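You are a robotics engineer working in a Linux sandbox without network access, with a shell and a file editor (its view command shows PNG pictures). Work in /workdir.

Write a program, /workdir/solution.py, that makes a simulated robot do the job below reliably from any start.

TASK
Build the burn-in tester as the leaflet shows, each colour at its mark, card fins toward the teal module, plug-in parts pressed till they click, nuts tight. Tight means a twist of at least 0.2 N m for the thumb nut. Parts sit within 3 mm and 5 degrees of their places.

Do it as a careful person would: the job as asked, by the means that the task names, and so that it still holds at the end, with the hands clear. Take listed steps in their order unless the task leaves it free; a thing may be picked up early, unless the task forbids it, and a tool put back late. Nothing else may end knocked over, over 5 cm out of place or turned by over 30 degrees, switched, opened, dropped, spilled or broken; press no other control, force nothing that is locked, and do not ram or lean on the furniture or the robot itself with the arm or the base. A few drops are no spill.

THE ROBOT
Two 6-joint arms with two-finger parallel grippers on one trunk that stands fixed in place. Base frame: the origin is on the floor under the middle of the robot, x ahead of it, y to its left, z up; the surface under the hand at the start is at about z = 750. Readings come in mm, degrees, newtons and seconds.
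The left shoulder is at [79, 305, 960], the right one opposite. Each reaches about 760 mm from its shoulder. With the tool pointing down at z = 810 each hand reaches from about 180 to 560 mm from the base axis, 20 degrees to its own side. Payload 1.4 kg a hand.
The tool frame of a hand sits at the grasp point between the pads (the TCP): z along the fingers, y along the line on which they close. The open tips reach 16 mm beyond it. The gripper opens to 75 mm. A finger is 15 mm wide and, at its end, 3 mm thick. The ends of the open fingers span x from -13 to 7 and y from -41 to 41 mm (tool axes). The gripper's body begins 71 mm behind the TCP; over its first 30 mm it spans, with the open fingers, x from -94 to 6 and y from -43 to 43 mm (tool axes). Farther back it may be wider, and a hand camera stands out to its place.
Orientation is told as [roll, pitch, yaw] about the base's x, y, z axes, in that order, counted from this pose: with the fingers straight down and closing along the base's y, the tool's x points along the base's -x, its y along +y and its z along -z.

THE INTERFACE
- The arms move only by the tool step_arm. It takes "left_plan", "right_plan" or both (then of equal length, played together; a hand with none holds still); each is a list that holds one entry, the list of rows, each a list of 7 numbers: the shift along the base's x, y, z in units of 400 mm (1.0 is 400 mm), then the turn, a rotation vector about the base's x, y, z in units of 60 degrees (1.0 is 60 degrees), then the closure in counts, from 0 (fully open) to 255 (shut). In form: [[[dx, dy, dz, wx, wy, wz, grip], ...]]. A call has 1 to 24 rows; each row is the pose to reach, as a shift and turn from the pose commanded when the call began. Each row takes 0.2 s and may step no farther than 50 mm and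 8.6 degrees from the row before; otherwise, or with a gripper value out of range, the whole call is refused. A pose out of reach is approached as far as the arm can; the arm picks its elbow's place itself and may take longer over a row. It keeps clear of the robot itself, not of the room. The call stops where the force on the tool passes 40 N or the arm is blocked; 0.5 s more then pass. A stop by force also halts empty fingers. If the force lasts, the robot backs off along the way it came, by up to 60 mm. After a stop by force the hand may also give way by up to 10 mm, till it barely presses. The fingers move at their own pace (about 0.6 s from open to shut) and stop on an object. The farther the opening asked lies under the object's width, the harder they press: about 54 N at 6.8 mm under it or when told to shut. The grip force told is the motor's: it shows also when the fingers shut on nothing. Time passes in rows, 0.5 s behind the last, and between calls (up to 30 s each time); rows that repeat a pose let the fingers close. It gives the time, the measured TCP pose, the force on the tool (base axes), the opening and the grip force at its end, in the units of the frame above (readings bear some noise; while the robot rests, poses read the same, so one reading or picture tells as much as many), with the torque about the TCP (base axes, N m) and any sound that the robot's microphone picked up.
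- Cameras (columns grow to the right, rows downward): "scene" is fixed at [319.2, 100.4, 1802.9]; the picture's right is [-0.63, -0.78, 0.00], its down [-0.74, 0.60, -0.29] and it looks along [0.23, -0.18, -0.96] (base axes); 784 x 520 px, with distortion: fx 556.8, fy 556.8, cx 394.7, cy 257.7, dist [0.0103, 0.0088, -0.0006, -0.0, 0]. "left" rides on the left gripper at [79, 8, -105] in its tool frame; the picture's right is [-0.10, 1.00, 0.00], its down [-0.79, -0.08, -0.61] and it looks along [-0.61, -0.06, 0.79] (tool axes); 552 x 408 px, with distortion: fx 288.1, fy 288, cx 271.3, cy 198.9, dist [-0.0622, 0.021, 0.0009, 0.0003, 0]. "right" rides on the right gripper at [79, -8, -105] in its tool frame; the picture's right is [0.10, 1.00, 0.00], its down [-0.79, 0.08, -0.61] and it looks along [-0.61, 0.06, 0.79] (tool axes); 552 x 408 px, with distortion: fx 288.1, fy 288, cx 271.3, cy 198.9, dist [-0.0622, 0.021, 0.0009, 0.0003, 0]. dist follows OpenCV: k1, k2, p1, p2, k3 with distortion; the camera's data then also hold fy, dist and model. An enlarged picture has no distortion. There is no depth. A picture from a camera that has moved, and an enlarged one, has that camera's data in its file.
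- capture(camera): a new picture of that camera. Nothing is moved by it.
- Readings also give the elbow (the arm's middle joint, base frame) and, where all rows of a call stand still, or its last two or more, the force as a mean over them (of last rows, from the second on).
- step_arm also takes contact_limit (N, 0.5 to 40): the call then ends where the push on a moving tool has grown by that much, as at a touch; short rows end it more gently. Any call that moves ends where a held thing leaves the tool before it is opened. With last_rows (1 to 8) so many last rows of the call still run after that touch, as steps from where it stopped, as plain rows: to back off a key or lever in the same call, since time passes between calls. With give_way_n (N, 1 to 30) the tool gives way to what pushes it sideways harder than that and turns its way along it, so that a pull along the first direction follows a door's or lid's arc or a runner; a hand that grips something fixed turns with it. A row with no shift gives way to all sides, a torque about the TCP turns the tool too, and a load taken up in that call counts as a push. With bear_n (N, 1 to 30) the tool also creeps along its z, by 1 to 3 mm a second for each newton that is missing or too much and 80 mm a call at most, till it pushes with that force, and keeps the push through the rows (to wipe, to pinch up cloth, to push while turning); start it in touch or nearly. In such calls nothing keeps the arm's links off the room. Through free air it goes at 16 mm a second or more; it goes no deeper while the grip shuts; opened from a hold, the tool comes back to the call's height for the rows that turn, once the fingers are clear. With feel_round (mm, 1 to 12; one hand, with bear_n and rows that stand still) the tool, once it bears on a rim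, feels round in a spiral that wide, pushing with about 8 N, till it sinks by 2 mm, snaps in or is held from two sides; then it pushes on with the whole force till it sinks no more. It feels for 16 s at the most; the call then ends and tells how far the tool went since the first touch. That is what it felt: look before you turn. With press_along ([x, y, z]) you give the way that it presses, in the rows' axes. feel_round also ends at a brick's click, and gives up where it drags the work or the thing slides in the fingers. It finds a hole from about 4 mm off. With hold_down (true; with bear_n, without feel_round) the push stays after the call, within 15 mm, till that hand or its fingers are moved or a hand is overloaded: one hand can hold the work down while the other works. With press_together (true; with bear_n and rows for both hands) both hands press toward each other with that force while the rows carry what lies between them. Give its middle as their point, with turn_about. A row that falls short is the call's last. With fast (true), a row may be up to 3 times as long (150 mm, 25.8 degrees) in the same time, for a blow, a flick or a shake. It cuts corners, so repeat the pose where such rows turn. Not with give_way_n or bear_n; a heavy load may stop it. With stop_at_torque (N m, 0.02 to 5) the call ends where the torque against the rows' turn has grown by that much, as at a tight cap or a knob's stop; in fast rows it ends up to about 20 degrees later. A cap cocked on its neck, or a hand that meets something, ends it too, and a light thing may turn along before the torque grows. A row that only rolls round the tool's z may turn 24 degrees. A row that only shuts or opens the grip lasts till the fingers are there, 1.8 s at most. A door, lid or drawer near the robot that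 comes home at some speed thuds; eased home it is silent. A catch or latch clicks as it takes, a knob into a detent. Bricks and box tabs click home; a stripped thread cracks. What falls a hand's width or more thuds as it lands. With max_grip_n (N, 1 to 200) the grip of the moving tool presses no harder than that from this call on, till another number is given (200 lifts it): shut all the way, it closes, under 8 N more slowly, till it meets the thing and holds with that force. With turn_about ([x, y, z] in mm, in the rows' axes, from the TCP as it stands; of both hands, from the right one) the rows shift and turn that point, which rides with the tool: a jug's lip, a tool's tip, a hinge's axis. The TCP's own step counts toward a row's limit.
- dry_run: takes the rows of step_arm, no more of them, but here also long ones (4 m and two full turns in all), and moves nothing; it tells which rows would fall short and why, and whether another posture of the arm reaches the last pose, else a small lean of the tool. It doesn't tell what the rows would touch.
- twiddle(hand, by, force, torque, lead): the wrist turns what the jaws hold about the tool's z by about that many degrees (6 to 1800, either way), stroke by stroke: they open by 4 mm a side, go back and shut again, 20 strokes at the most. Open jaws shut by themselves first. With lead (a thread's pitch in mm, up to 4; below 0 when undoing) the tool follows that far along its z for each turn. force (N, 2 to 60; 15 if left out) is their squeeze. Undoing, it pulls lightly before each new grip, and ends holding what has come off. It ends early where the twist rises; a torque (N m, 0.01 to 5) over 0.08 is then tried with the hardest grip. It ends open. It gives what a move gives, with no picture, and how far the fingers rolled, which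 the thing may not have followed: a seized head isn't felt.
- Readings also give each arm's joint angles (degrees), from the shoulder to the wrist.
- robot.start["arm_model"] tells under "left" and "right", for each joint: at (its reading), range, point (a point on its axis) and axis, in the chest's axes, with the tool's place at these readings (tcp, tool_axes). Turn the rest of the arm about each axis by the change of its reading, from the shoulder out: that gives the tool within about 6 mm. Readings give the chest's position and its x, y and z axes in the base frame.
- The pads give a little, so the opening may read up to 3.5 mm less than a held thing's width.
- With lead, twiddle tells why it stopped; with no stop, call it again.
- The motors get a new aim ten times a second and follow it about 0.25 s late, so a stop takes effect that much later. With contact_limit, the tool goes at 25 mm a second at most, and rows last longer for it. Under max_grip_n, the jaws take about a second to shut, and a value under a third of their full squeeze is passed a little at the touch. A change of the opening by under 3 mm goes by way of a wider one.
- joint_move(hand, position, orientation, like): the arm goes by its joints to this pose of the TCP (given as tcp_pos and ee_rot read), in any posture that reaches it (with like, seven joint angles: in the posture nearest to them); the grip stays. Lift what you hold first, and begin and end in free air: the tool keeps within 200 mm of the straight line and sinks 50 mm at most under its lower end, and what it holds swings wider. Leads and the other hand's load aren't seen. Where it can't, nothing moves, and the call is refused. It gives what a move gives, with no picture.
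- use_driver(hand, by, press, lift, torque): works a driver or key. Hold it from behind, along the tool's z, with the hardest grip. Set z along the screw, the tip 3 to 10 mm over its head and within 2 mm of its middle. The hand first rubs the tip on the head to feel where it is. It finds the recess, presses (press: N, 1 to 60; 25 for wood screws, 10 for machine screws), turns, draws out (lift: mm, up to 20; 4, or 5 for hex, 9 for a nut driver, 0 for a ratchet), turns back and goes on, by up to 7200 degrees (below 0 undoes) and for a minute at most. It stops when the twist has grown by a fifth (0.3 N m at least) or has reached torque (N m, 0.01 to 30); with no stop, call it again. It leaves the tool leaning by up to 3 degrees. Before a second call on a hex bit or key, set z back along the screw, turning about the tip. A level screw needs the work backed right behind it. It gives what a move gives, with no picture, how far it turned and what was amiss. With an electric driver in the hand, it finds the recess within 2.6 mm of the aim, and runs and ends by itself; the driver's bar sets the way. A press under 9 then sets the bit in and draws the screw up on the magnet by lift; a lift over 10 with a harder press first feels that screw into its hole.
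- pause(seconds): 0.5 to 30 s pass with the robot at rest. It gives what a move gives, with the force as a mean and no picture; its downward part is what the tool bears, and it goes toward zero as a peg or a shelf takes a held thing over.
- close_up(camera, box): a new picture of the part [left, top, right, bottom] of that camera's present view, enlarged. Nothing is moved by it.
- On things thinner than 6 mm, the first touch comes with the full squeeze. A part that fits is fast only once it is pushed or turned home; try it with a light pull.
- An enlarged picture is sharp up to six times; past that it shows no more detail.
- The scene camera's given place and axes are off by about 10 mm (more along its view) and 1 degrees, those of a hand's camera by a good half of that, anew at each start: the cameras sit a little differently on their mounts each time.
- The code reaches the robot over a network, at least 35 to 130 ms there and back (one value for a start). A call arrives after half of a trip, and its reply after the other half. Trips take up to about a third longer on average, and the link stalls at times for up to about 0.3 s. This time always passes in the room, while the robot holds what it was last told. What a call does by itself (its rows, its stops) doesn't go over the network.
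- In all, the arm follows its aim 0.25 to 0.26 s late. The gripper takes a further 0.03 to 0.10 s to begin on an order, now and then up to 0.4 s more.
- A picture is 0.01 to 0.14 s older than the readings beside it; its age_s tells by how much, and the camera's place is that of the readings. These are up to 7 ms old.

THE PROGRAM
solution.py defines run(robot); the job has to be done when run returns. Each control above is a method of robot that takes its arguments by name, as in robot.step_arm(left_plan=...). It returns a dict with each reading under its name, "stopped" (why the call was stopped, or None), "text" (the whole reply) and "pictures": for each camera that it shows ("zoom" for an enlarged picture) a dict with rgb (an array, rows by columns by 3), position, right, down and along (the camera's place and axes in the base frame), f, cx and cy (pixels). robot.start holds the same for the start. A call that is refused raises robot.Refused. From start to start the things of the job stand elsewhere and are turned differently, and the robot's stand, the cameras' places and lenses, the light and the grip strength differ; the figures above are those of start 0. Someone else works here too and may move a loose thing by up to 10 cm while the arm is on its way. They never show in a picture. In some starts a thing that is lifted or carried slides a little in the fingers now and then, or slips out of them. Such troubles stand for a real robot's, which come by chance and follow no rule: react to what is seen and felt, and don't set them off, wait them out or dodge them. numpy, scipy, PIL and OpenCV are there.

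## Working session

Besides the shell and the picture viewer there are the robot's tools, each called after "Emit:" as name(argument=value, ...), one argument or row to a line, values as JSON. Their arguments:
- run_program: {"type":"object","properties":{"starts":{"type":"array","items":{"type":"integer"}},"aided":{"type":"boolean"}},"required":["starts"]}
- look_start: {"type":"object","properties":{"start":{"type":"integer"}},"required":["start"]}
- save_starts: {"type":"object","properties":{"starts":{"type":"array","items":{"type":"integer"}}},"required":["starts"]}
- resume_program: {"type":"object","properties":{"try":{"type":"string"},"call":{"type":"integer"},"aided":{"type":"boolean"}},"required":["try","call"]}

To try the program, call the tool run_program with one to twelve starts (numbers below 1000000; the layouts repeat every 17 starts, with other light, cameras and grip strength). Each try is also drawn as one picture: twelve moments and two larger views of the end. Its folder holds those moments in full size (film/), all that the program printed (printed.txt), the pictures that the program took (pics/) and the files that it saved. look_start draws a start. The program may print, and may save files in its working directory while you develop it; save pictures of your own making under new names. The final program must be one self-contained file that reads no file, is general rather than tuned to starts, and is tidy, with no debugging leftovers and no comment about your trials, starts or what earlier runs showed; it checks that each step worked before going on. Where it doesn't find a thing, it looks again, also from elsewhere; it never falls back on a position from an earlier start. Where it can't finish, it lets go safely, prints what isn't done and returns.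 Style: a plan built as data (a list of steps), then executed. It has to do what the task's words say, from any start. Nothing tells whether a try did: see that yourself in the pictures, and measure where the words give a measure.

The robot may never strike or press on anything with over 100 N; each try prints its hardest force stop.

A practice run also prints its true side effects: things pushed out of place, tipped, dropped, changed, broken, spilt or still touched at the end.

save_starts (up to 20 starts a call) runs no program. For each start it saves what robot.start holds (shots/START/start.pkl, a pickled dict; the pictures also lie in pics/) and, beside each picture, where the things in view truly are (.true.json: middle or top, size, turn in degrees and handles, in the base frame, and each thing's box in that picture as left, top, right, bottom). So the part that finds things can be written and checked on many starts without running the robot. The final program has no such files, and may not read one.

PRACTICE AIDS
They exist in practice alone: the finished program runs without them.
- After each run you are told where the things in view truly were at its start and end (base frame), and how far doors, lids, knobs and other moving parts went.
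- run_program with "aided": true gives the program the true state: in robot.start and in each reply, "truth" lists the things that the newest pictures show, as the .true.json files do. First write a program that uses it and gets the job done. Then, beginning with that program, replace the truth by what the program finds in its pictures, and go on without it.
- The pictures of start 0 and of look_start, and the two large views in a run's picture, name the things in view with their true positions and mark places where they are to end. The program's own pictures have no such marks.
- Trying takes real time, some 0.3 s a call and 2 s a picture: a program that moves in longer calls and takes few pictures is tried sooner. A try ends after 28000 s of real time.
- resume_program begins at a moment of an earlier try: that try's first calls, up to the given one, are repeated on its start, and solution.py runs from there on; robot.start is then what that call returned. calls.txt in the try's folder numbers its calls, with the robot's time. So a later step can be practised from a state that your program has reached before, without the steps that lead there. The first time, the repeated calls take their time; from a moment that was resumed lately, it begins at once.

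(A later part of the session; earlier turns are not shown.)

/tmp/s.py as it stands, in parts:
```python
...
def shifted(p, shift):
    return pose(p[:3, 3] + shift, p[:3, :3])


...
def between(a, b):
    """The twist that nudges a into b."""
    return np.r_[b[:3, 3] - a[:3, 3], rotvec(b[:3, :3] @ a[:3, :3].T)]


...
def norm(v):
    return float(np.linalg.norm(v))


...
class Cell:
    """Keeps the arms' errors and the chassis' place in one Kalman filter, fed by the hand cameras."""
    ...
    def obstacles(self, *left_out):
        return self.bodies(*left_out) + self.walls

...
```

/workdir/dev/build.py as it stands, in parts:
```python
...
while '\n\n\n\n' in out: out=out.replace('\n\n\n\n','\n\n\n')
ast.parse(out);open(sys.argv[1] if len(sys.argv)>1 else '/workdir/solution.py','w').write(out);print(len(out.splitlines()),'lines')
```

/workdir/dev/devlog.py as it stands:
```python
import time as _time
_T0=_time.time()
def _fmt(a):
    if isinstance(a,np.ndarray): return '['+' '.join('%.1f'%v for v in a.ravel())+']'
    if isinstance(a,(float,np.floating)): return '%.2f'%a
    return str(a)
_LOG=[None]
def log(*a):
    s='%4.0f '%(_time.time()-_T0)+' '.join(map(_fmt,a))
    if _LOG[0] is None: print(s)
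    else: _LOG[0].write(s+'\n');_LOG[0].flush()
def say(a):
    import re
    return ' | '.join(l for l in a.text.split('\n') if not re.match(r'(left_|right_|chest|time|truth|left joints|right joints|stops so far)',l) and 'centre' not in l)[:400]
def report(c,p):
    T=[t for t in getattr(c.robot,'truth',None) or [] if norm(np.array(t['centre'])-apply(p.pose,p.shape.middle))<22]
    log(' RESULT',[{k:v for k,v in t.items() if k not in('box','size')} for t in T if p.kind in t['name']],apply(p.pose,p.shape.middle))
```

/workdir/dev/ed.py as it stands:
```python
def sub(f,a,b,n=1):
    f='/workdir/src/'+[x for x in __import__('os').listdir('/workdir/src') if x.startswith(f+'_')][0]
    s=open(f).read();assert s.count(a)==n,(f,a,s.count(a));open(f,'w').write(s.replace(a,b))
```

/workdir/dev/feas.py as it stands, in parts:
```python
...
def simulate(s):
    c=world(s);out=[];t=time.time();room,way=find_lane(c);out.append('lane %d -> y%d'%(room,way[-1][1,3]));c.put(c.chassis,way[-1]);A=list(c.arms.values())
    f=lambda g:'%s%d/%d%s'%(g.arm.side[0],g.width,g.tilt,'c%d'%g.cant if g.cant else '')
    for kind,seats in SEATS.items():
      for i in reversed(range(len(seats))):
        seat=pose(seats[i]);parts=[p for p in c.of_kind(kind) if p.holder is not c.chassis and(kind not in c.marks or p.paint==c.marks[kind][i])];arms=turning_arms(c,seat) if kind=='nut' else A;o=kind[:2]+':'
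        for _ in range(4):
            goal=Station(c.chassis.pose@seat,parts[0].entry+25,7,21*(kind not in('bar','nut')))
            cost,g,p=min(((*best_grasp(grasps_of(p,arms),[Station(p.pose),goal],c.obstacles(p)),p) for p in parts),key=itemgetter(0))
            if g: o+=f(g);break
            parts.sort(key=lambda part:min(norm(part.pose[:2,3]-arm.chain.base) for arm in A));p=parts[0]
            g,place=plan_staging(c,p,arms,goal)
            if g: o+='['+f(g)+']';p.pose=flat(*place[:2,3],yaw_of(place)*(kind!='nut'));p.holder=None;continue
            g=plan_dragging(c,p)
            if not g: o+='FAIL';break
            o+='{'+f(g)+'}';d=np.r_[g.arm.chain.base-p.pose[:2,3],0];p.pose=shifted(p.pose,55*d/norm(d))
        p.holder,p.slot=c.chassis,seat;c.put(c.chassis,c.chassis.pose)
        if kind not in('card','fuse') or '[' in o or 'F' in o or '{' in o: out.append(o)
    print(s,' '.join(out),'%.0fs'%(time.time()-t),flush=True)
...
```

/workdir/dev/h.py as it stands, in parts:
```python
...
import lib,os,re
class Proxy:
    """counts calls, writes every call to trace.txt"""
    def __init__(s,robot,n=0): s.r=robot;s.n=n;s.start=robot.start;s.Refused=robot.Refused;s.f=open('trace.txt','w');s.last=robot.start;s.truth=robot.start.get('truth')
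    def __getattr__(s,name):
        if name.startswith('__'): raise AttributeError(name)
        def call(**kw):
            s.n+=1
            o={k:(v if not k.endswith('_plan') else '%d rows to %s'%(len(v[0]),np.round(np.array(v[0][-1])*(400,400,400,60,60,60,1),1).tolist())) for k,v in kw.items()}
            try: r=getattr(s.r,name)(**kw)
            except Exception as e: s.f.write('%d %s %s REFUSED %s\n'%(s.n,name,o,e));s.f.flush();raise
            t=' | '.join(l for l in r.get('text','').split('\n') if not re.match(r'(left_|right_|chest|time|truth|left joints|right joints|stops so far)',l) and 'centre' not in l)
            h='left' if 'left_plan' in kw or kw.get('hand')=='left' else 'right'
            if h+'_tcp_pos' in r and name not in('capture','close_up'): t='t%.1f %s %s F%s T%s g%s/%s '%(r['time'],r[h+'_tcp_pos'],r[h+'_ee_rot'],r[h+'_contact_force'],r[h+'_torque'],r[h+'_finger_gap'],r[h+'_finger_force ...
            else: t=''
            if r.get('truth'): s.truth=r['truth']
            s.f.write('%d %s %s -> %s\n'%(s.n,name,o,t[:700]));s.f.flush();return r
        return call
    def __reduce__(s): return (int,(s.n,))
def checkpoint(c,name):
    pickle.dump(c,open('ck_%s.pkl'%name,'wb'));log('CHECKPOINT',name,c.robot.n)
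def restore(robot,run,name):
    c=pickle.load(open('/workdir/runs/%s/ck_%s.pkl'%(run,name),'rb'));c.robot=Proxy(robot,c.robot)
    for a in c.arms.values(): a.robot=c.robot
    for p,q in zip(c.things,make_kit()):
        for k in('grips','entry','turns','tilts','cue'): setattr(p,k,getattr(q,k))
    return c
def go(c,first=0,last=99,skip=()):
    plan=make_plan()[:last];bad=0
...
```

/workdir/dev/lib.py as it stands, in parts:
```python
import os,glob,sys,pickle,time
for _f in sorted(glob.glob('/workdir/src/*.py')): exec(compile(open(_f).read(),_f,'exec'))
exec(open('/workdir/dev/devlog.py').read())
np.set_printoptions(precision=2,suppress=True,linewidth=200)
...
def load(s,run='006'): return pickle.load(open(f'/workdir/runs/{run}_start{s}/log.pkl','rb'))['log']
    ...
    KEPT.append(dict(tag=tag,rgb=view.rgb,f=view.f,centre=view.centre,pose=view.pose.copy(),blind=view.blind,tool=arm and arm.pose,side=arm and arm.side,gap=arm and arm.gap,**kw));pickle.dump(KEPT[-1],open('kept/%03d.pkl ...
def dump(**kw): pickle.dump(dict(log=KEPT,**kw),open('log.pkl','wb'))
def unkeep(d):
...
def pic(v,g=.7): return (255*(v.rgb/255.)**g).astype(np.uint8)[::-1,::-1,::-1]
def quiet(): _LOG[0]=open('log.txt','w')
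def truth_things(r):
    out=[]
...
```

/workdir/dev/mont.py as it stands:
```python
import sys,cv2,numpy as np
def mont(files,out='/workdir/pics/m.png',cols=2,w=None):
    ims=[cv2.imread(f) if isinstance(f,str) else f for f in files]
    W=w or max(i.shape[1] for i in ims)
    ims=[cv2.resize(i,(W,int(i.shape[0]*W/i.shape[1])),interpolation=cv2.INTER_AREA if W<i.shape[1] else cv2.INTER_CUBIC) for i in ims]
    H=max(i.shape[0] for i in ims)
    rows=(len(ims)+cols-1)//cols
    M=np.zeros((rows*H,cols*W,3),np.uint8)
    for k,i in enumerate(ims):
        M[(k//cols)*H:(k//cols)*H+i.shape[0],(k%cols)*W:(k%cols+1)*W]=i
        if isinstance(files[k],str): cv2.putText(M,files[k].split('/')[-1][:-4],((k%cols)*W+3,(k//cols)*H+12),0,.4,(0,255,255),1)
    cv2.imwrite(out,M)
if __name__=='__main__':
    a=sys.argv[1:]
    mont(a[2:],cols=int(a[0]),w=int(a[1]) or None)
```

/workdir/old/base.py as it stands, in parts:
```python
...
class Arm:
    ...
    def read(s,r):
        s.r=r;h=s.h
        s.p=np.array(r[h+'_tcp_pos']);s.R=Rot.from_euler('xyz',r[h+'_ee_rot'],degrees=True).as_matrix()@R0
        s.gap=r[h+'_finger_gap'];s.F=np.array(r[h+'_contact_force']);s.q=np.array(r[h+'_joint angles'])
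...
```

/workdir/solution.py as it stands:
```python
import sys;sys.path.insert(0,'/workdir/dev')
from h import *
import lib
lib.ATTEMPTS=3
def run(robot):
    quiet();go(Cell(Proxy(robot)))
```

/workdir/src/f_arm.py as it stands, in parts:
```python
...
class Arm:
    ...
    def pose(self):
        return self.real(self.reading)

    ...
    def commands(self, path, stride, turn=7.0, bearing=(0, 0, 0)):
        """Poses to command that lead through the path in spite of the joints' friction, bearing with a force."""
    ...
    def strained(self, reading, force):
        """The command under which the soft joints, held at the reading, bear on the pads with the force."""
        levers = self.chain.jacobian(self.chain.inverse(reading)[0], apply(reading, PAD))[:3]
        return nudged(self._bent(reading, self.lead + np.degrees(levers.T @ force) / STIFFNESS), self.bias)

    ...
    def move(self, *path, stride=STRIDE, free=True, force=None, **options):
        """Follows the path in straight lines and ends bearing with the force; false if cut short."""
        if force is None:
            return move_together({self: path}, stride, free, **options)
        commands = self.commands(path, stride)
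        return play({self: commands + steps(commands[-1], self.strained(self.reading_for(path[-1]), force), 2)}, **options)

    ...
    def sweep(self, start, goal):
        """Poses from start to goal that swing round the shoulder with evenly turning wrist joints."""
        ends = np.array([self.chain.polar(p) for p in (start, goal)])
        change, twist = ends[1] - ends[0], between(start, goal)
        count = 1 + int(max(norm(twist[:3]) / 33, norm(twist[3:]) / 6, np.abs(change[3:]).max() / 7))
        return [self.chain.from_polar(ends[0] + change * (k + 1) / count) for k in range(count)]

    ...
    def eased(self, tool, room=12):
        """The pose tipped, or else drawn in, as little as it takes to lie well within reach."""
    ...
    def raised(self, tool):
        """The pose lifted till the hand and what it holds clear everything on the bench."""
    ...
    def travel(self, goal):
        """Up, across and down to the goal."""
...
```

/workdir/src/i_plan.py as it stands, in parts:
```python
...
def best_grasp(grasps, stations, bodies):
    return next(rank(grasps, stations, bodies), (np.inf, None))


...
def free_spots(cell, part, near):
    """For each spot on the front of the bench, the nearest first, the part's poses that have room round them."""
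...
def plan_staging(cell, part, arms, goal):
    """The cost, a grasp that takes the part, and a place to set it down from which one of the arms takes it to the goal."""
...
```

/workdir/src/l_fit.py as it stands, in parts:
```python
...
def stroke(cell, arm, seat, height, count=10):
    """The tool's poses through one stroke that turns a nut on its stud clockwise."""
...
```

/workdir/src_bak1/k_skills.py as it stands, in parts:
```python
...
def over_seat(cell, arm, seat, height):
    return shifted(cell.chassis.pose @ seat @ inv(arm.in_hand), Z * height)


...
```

```bash
cd /workdir; grep -n "FLAWS" src/*.py | head -3; grep -n "sag, turn" src/k_skills.py; cat > /tmp/e.py <<'E'
from ed import sub
sub('f',"BIAS = np.array([20, 20, 20, 4, 4, 4])  # the most by which the hand is taken to sag from its command\n","BIAS = np.array([4, 4, 4, 1, 1, 1])  # the most by which the hand is taken to sag from its command\n")
sub('f',"""        if self.adrift:
            log('  resync', miss)
            self.command, self.adrift = self.strained(self.reading, np.zeros(3)), False
        else:
            log('  miss', self.side, miss, self.bias)
            self.bias = np.clip(self.bias + np.clip(0.6 * miss, -BIAS / 4, BIAS / 4), -BIAS, BIAS)
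""","""        bias = self.bias + 0.6 * miss
        if self.adrift or (np.abs(bias) > BIAS).any():
            log('  resync', self.side, miss, self.bias)
            self.bias, self.adrift = np.zeros(6), False
            self.command = self.strained(self.reading, np.zeros(3))
        else:
            log('  miss', self.side, miss, self.bias)
            self.bias = bias
""")
sub('f',"""        \"\"\"Takes the miss of a move through free air into later commands.\"\"\"""","""        \"\"\"Takes the miss of a move through free air into later commands; a large one is put down to the commanded pose.\"\"\"""")
sub('f',"""            arm.command = arm.reading if short else part[-1]
            arm.adrift |= short
""","""            arm.command = part[-1]
            if short:
                arm.command, arm.bias, arm.adrift = arm.reading, np.zeros(6), True
""")
sub('i',"""        bases = [grasps[0].arm.chain.base for grasps in (firsts, seconds)]
        for places in free_spots(cell, part, np.mean(bases, axis=0) * (0, 1) + (380, 0)):
            options = []
            for place in places:
                cost, first = best_grasp(firsts, [origin, Station(shifted(place, Z * 3), level=True)], bodies)
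                if first:
                    options.append((cost + best_grasp(seconds, [Station(place), goal], bodies)[0], first, place))
            cost, first, place = min(options, key=itemgetter(0), default=(np.inf, None, None))
            if cost < np.inf:
                return first, place
    return None, None
""","""        bases = [grasps[0].arm.chain.base for grasps in (firsts, seconds)]
        least = best_grasp(firsts, [origin], bodies)[0] + best_grasp(seconds, [goal], bodies)[0]
        for tried, places in enumerate(free_spots(cell, part, np.mean(bases, axis=0) * (0, 1) + (380, 0))):
            for place in places:
                cost, first = best_grasp(firsts, [origin, Station(shifted(place, Z * 3), level=True)], bodies)
                if cost < best[0]:
                    cost += best_grasp(seconds, [Station(place), goal], bodies)[0]
                    best = min(best, (cost, first, place), key=itemgetter(0))
            if best[0] < least + 5 + tried / 2:
                break
    return best
""")
sub('i',"""    \"\"\"A grasp that takes the part, and a place to set it down from which one of the arms takes it to the goal.\"\"\"
    origin, bodies = Station(part.pose), cell.obstacles(part)
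""","""    \"\"\"The cost, a grasp that takes the part, and a place to set it down from which one of the arms takes it to the goal.\"\"\"
    origin, bodies, best = Station(part.pose), cell.obstacles(part), (np.inf, None, None)
""")
sub('k',"grasp, place = plan_staging(cell, parts[0], arms, goal)","_, grasp, place = plan_staging(cell, parts[0], arms, goal)")
sub('l',"""    over = arm.raised(over_seat(cell, arm, seat, entry))
    arm.travel(arm.raised(shifted(over, -80 * over[:3, 2] * (1, 1, 0))))
""","""    over = over_seat(cell, arm, seat, entry) @ pose(turn=rot(Y * max(0, arm.grasp.tilt - 24)))
    arm.travel(arm.raised(shifted(over, -80 * over[:3, 2] * (1, 1, 0))))
""")
sub('l',"""    above = stroke(cell, arm, seat, 45)
    if norm(between(arm.pose, above[-1])[:3]) > 30:
        arm.travel(above[0])
    arm.move(*arm.sweep(arm.pose, above[0]))
""","""    arm.travel(arm.eased(stroke(cell, arm, seat, 35)[0], 12))
""")
sub('k',"arm.eased(arm.pose @ pose(-Z * STANDOFF), 5)","arm.eased(arm.pose @ pose(-Z * STANDOFF), 10)")
sub('f',"def eased(self, tool, room=10):","def eased(self, tool, room=12):")
sub('l',"arm.eased(stroke(cell, arm, seat, 35)[0], 12)","arm.eased(stroke(cell, arm, seat, 35)[0])")
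sub('k',"aim(-10 * np.sign(y), 30)), 12)","aim(-10 * np.sign(y), 30)))")
E
dev/py /tmp/e.py
cat > /tmp/t.py <<'E'
from lib import *
a=pose(turn=aim(0,54));b=a@pose(turn=rot(Y*30));print(a[:3,2],b[:3,2],aim(0,24)[:,2],(a@pose(turn=rot(-Y*30)))[:3,2])
E
dev/py /tmp/t.py
sed -i 's/g,place=plan_staging(c,p,arms,goal)/sc,g,place=plan_staging(c,p,arms,goal)/; s/o+=.\[.+f(g)+.\].;/o+="["+f(g)+"@%d,%d $%d]"%(*place[:2,3],sc);/; s/if g: o+=f(g);break/if g: o+=f(g)+"$%d"%cost;break/' dev/feas.py
```

```text
src/b_track.py:10:FLAWS = np.array([0.2, 0.2])  # by how much a thing's outline may be swollen, and its size be off, against its model
src/b_track.py:320:    flawed = np.diag(np.r_[np.zeros(6), FLAWS ** -2])
90:    for slide, sag, turn, tries in ((0.7, 1.2, 0.4, 4), (2, 4, 0.4, 6), (2, 4, 6, 8)):
[ 0.81  0.   -0.59] [ 0.41  0.   -0.91] [ 0.41  0.   -0.91] [ 0.99  0.   -0.1 ]
```

```bash
cd /workdir; (dev/py /workdir/dev/feas.py 0 1 2 3 4 5 6 7 8 > /tmp/a.txt 2>&1 & dev/py /workdir/dev/feas.py 9 10 11 12 13 14 15 16 > /tmp/b.txt 2>&1; wait); cat /tmp/a.txt /tmp/b.txt
```

```text
0 lane 18 -> y-74 mo:r30/24$12 mo:r30/24$6 re:r28/12$0 re:r28/18$3 fa:l60/40$15 fa:l60/21$9 ba:[r23/12c31@380,-340 $103]r22/0$10 nu:[r24/51@380,-310 $59]r24/0$6 nu:{r10/0c64}[r24/50@380,110 $42]l24/0$6 16s
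1 lane 4 -> y-16 mo:r30/24$6 mo:r30/24$6 re:r28/12$0 re:r28/24$22 fa:l60/24$6 fa:l60/18$8 ba:[r23/12c-19@530,-160 $46]r22/12$10 nu:[r24/50@440,-310 $43]r24/0$6 nu:[r24/51@320,170 $68]l24/0$6 19s
2 lane 3 -> y-19 mo:r30/24$6 mo:r30/24$6 re:r28/12$0 re:r28/24$18 fa:l60/35$11 fa:l15/54$39 ba:[r23/12c-19@530,-160 $46]r22/12$10 nu:[r24/41@350,-310 $26]r24/0$6 nu:[r24/50@290,170 $48]l24/0$6 25s
3 lane 26 -> y-70 mo:r30/21$6 mo:r30/24$6 re:r28/12$0 re:[r28/50@380,110 $19]l28/12$0 fa:l60/40$28 fa:l60/44$51 ba:[r23/0c-21@380,-340 $48]r22/0$10 nu:[r24/45@380,-310 $28]r24/0$6 nu:{r10/0c-64}[r24/48@380,110 $29]l24/0$6 24s
4 lane 2 -> y-15 mo:r30/24$6 mo:r30/24$6 re:r28/12$0 re:r28/24$22 fa:l60/30$9 fa:l60/30$15 ba:[r23/12c-21@530,-160 $52]r22/12$10 nu:[r24/50@440,-310 $39]r24/0$6 nu:[r24/50@380,170 $51]l24/0$6 20s
5 lane 21 -> y-48 mo:r30/21$6 mo:r30/24$6 re:r28/12$0 re:r28/21$4 fa:l60/30$11 fa:l60/35$17 ba:[r23/12c-19@350,-370 $46]r22/0$10 nu:[r24/50@320,-310 $47]r24/0$6 nu:[r24/52@500,140 $78]l24/0$6 16s
6 lane 33 -> y-42 mo:r30/21$6 mo:r30/24$6 re:r28/12$0 re:r28/21$6 fa:l60/40$14 fa:l60/48$41 ba:[r23/6c-21@320,-340 $54]r22/0$10 nu:[r24/45@320,-310 $28]r24/0$6 nu:[r24/50@320,140 $51]l24/0$6 14s
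7 lane 14 -> y-33 mo:r30/21$6 mo:r30/24$6 re:r28/12$0 re:r28/24$11 fa:l60/30$9 fa:l60/35$18 ba:[r23/24c-16@560,-130 $82]r22/12$36 nu:[r24/44@440,-310 $28]r24/0$6 nu:[r24/52@290,140 $67]l24/0$6 15s
8 lane 25 -> y-74 mo:r30/21$6 mo:r30/24$6 re:r28/18$3 re:r28/21$25 fa:l60/40$15 fa:l60/35$17 ba:[r23/6c-16@380,-340 $43]r22/0$10 nu:[r24/39@380,-310 $25]r24/0$6 nu:[r24/50@380,110 $44]l24/0$6 15s
9 lane 28 -> y-69 mo:r30/21$6 mo:r30/24$6 re:r28/12$0 re:r28/21$5 fa:l60/40$15 fa:l60/40$20 ba:[r23/12c-21@380,-340 $57]r22/0$10 nu:[r24/46@350,-310 $29]r24/0$6 nu:[r24/46@380,110 $29]l24/0$6 18s
10 lane 28 -> y-101 mo:r30/21$6 mo:r30/24$6 re:r28/12$0 re:r28/21$4 fa:l60/54$65 fa:[r60/66@380,-310 $45]r60/12$3 ba:[r23/0c-21@380,-370 $49]r22/0$10 nu:[r24/44@380,-310 $27]r24/0$6 nu:[r24/44@380,-310 $28]r24/0$6 12s
11 lane -13 -> y-18 mo:r30/24$6 mo:r30/30$11 re:r28/12$1 re:r28/24$19 fa:l60/40$14 fa:l60/44$21 ba:[r23/0c-21@530,-160 $60]r22/12$10 nu:[r24/45@350,-310 $28]r24/0$6 nu:[r24/48@380,170 $30]l24/0$6 22s
12 lane 35 -> y-82 mo:r30/21$6 mo:r30/24$6 re:r28/12$0 re:r28/18$4 fa:l60/40$15 fa:l60/35$17 ba:[r23/0c-21@290,-340 $51]r22/0$10 nu:[r24/38@440,-280 $24]r24/0$6 nu:[r24/46@440,-280 $29]r24/0$6 14s
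13 lane 30 -> y-88 mo:r30/21$6 mo:r30/24$6 re:r28/12$0 re:r28/18$3 fa:l60/44$16 fa:l60/35$17 ba:[r23/0c-21@380,-370 $49]r22/0$10 nu:[r24/49@380,-310 $30]r24/0$6 nu:[r24/49@380,-310 $41]r24/0$6 12s
14 lane 36 -> y-70 mo:r30/21$6 mo:r30/24$6 re:r28/12$0 re:r28/12$54 fa:l60/40$15 fa:l60/44$21 ba:[r23/0c-21@350,-340 $50]r22/0$10 nu:[r24/49@380,-280 $30]r24/0$6 nu:[r24/49@350,110 $48]l24/0$6 17s
15 lane 25 -> y-85 mo:r30/21$6 mo:r30/24$11 re:r28/18$3 re:[r28/41@380,110 $20]l28/12$0 fa:l60/40$19 fa:l60/35$17 ba:[r23/0c-21@350,-340 $48]r22/0$10 nu:[r24/42@380,-310 $26]r24/0$6 nu:[r24/49@380,-310 $33]r24/0$6 16s
16 lane 24 -> y-69 mo:r30/21$6 mo:r30/24$6 re:r28/18$3 re:r28/24$17 fa:l60/35$14 fa:l60/48$28 ba:[r23/24c21@380,-340 $89]r22/0$10 nu:[r24/41@380,-310 $26]r24/0$6 nu:[r24/49@380,110 $35]l24/0$6 17s
```

```bash
cd /workdir; cat > dev/devbuild.py <<'E'
"""self-contained build with logging; optional argument: file with another run()"""
import glob,sys,re
src=''.join(open(f).read() for f in sorted(glob.glob('/workdir/src/*.py')))
lib=open('/workdir/dev/lib.py').read();h=open('/workdir/dev/h.py').read()
out=src+'\nimport os,re,pickle,sys,types\n'+open('/workdir/dev/devlog.py').read()+lib[lib.index('KEPT=[]'):lib.index('def dump')]+"def quiet(): _LOG[0]=open('log.txt','w')\n"
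out+=h[h.index('class Proxy'):h.index('def checkpoint')]+'''
def checkpoint(c,name):
    m=sys.modules.setdefault('lib',types.ModuleType('lib'))
    for k,v in list(globals().items()):
        if isinstance(v,type) and v.__module__==__name__: v.__module__='lib';setattr(m,k,v)
    try: pickle.dump(c,open('ck_%s.pkl'%name,'wb'))
    except Exception as e: log('no checkpoint',e)
    log('CHECKPOINT',name,c.robot.n)
'''+h[h.index('def go('):]+'ATTEMPTS=4\ndef run(robot): quiet();go(Cell(Proxy(robot)))\n'
open('/workdir/solution.py','w').write(out)
E
python dev/devbuild.py; cat > /tmp/t.py <<'E'
import pickle,os
os.chdir('/tmp');g={'__name__':'solution'};exec(open('/workdir/solution.py').read(),g)
class R: start=pickle.load(open('/workdir/shots/0/start.pkl','rb'));Refused=Exception
c=g['Cell'](g['Proxy'](R));g['checkpoint'](c,'x');print(os.path.getsize('ck_x.pkl'))
E
dev/py /tmp/t.py; rm -rf runs/0[01]* runs/02[0-8]*; du -sh runs
```

```text
   0 CHECKPOINT x 0
15089695
12G	runs
```

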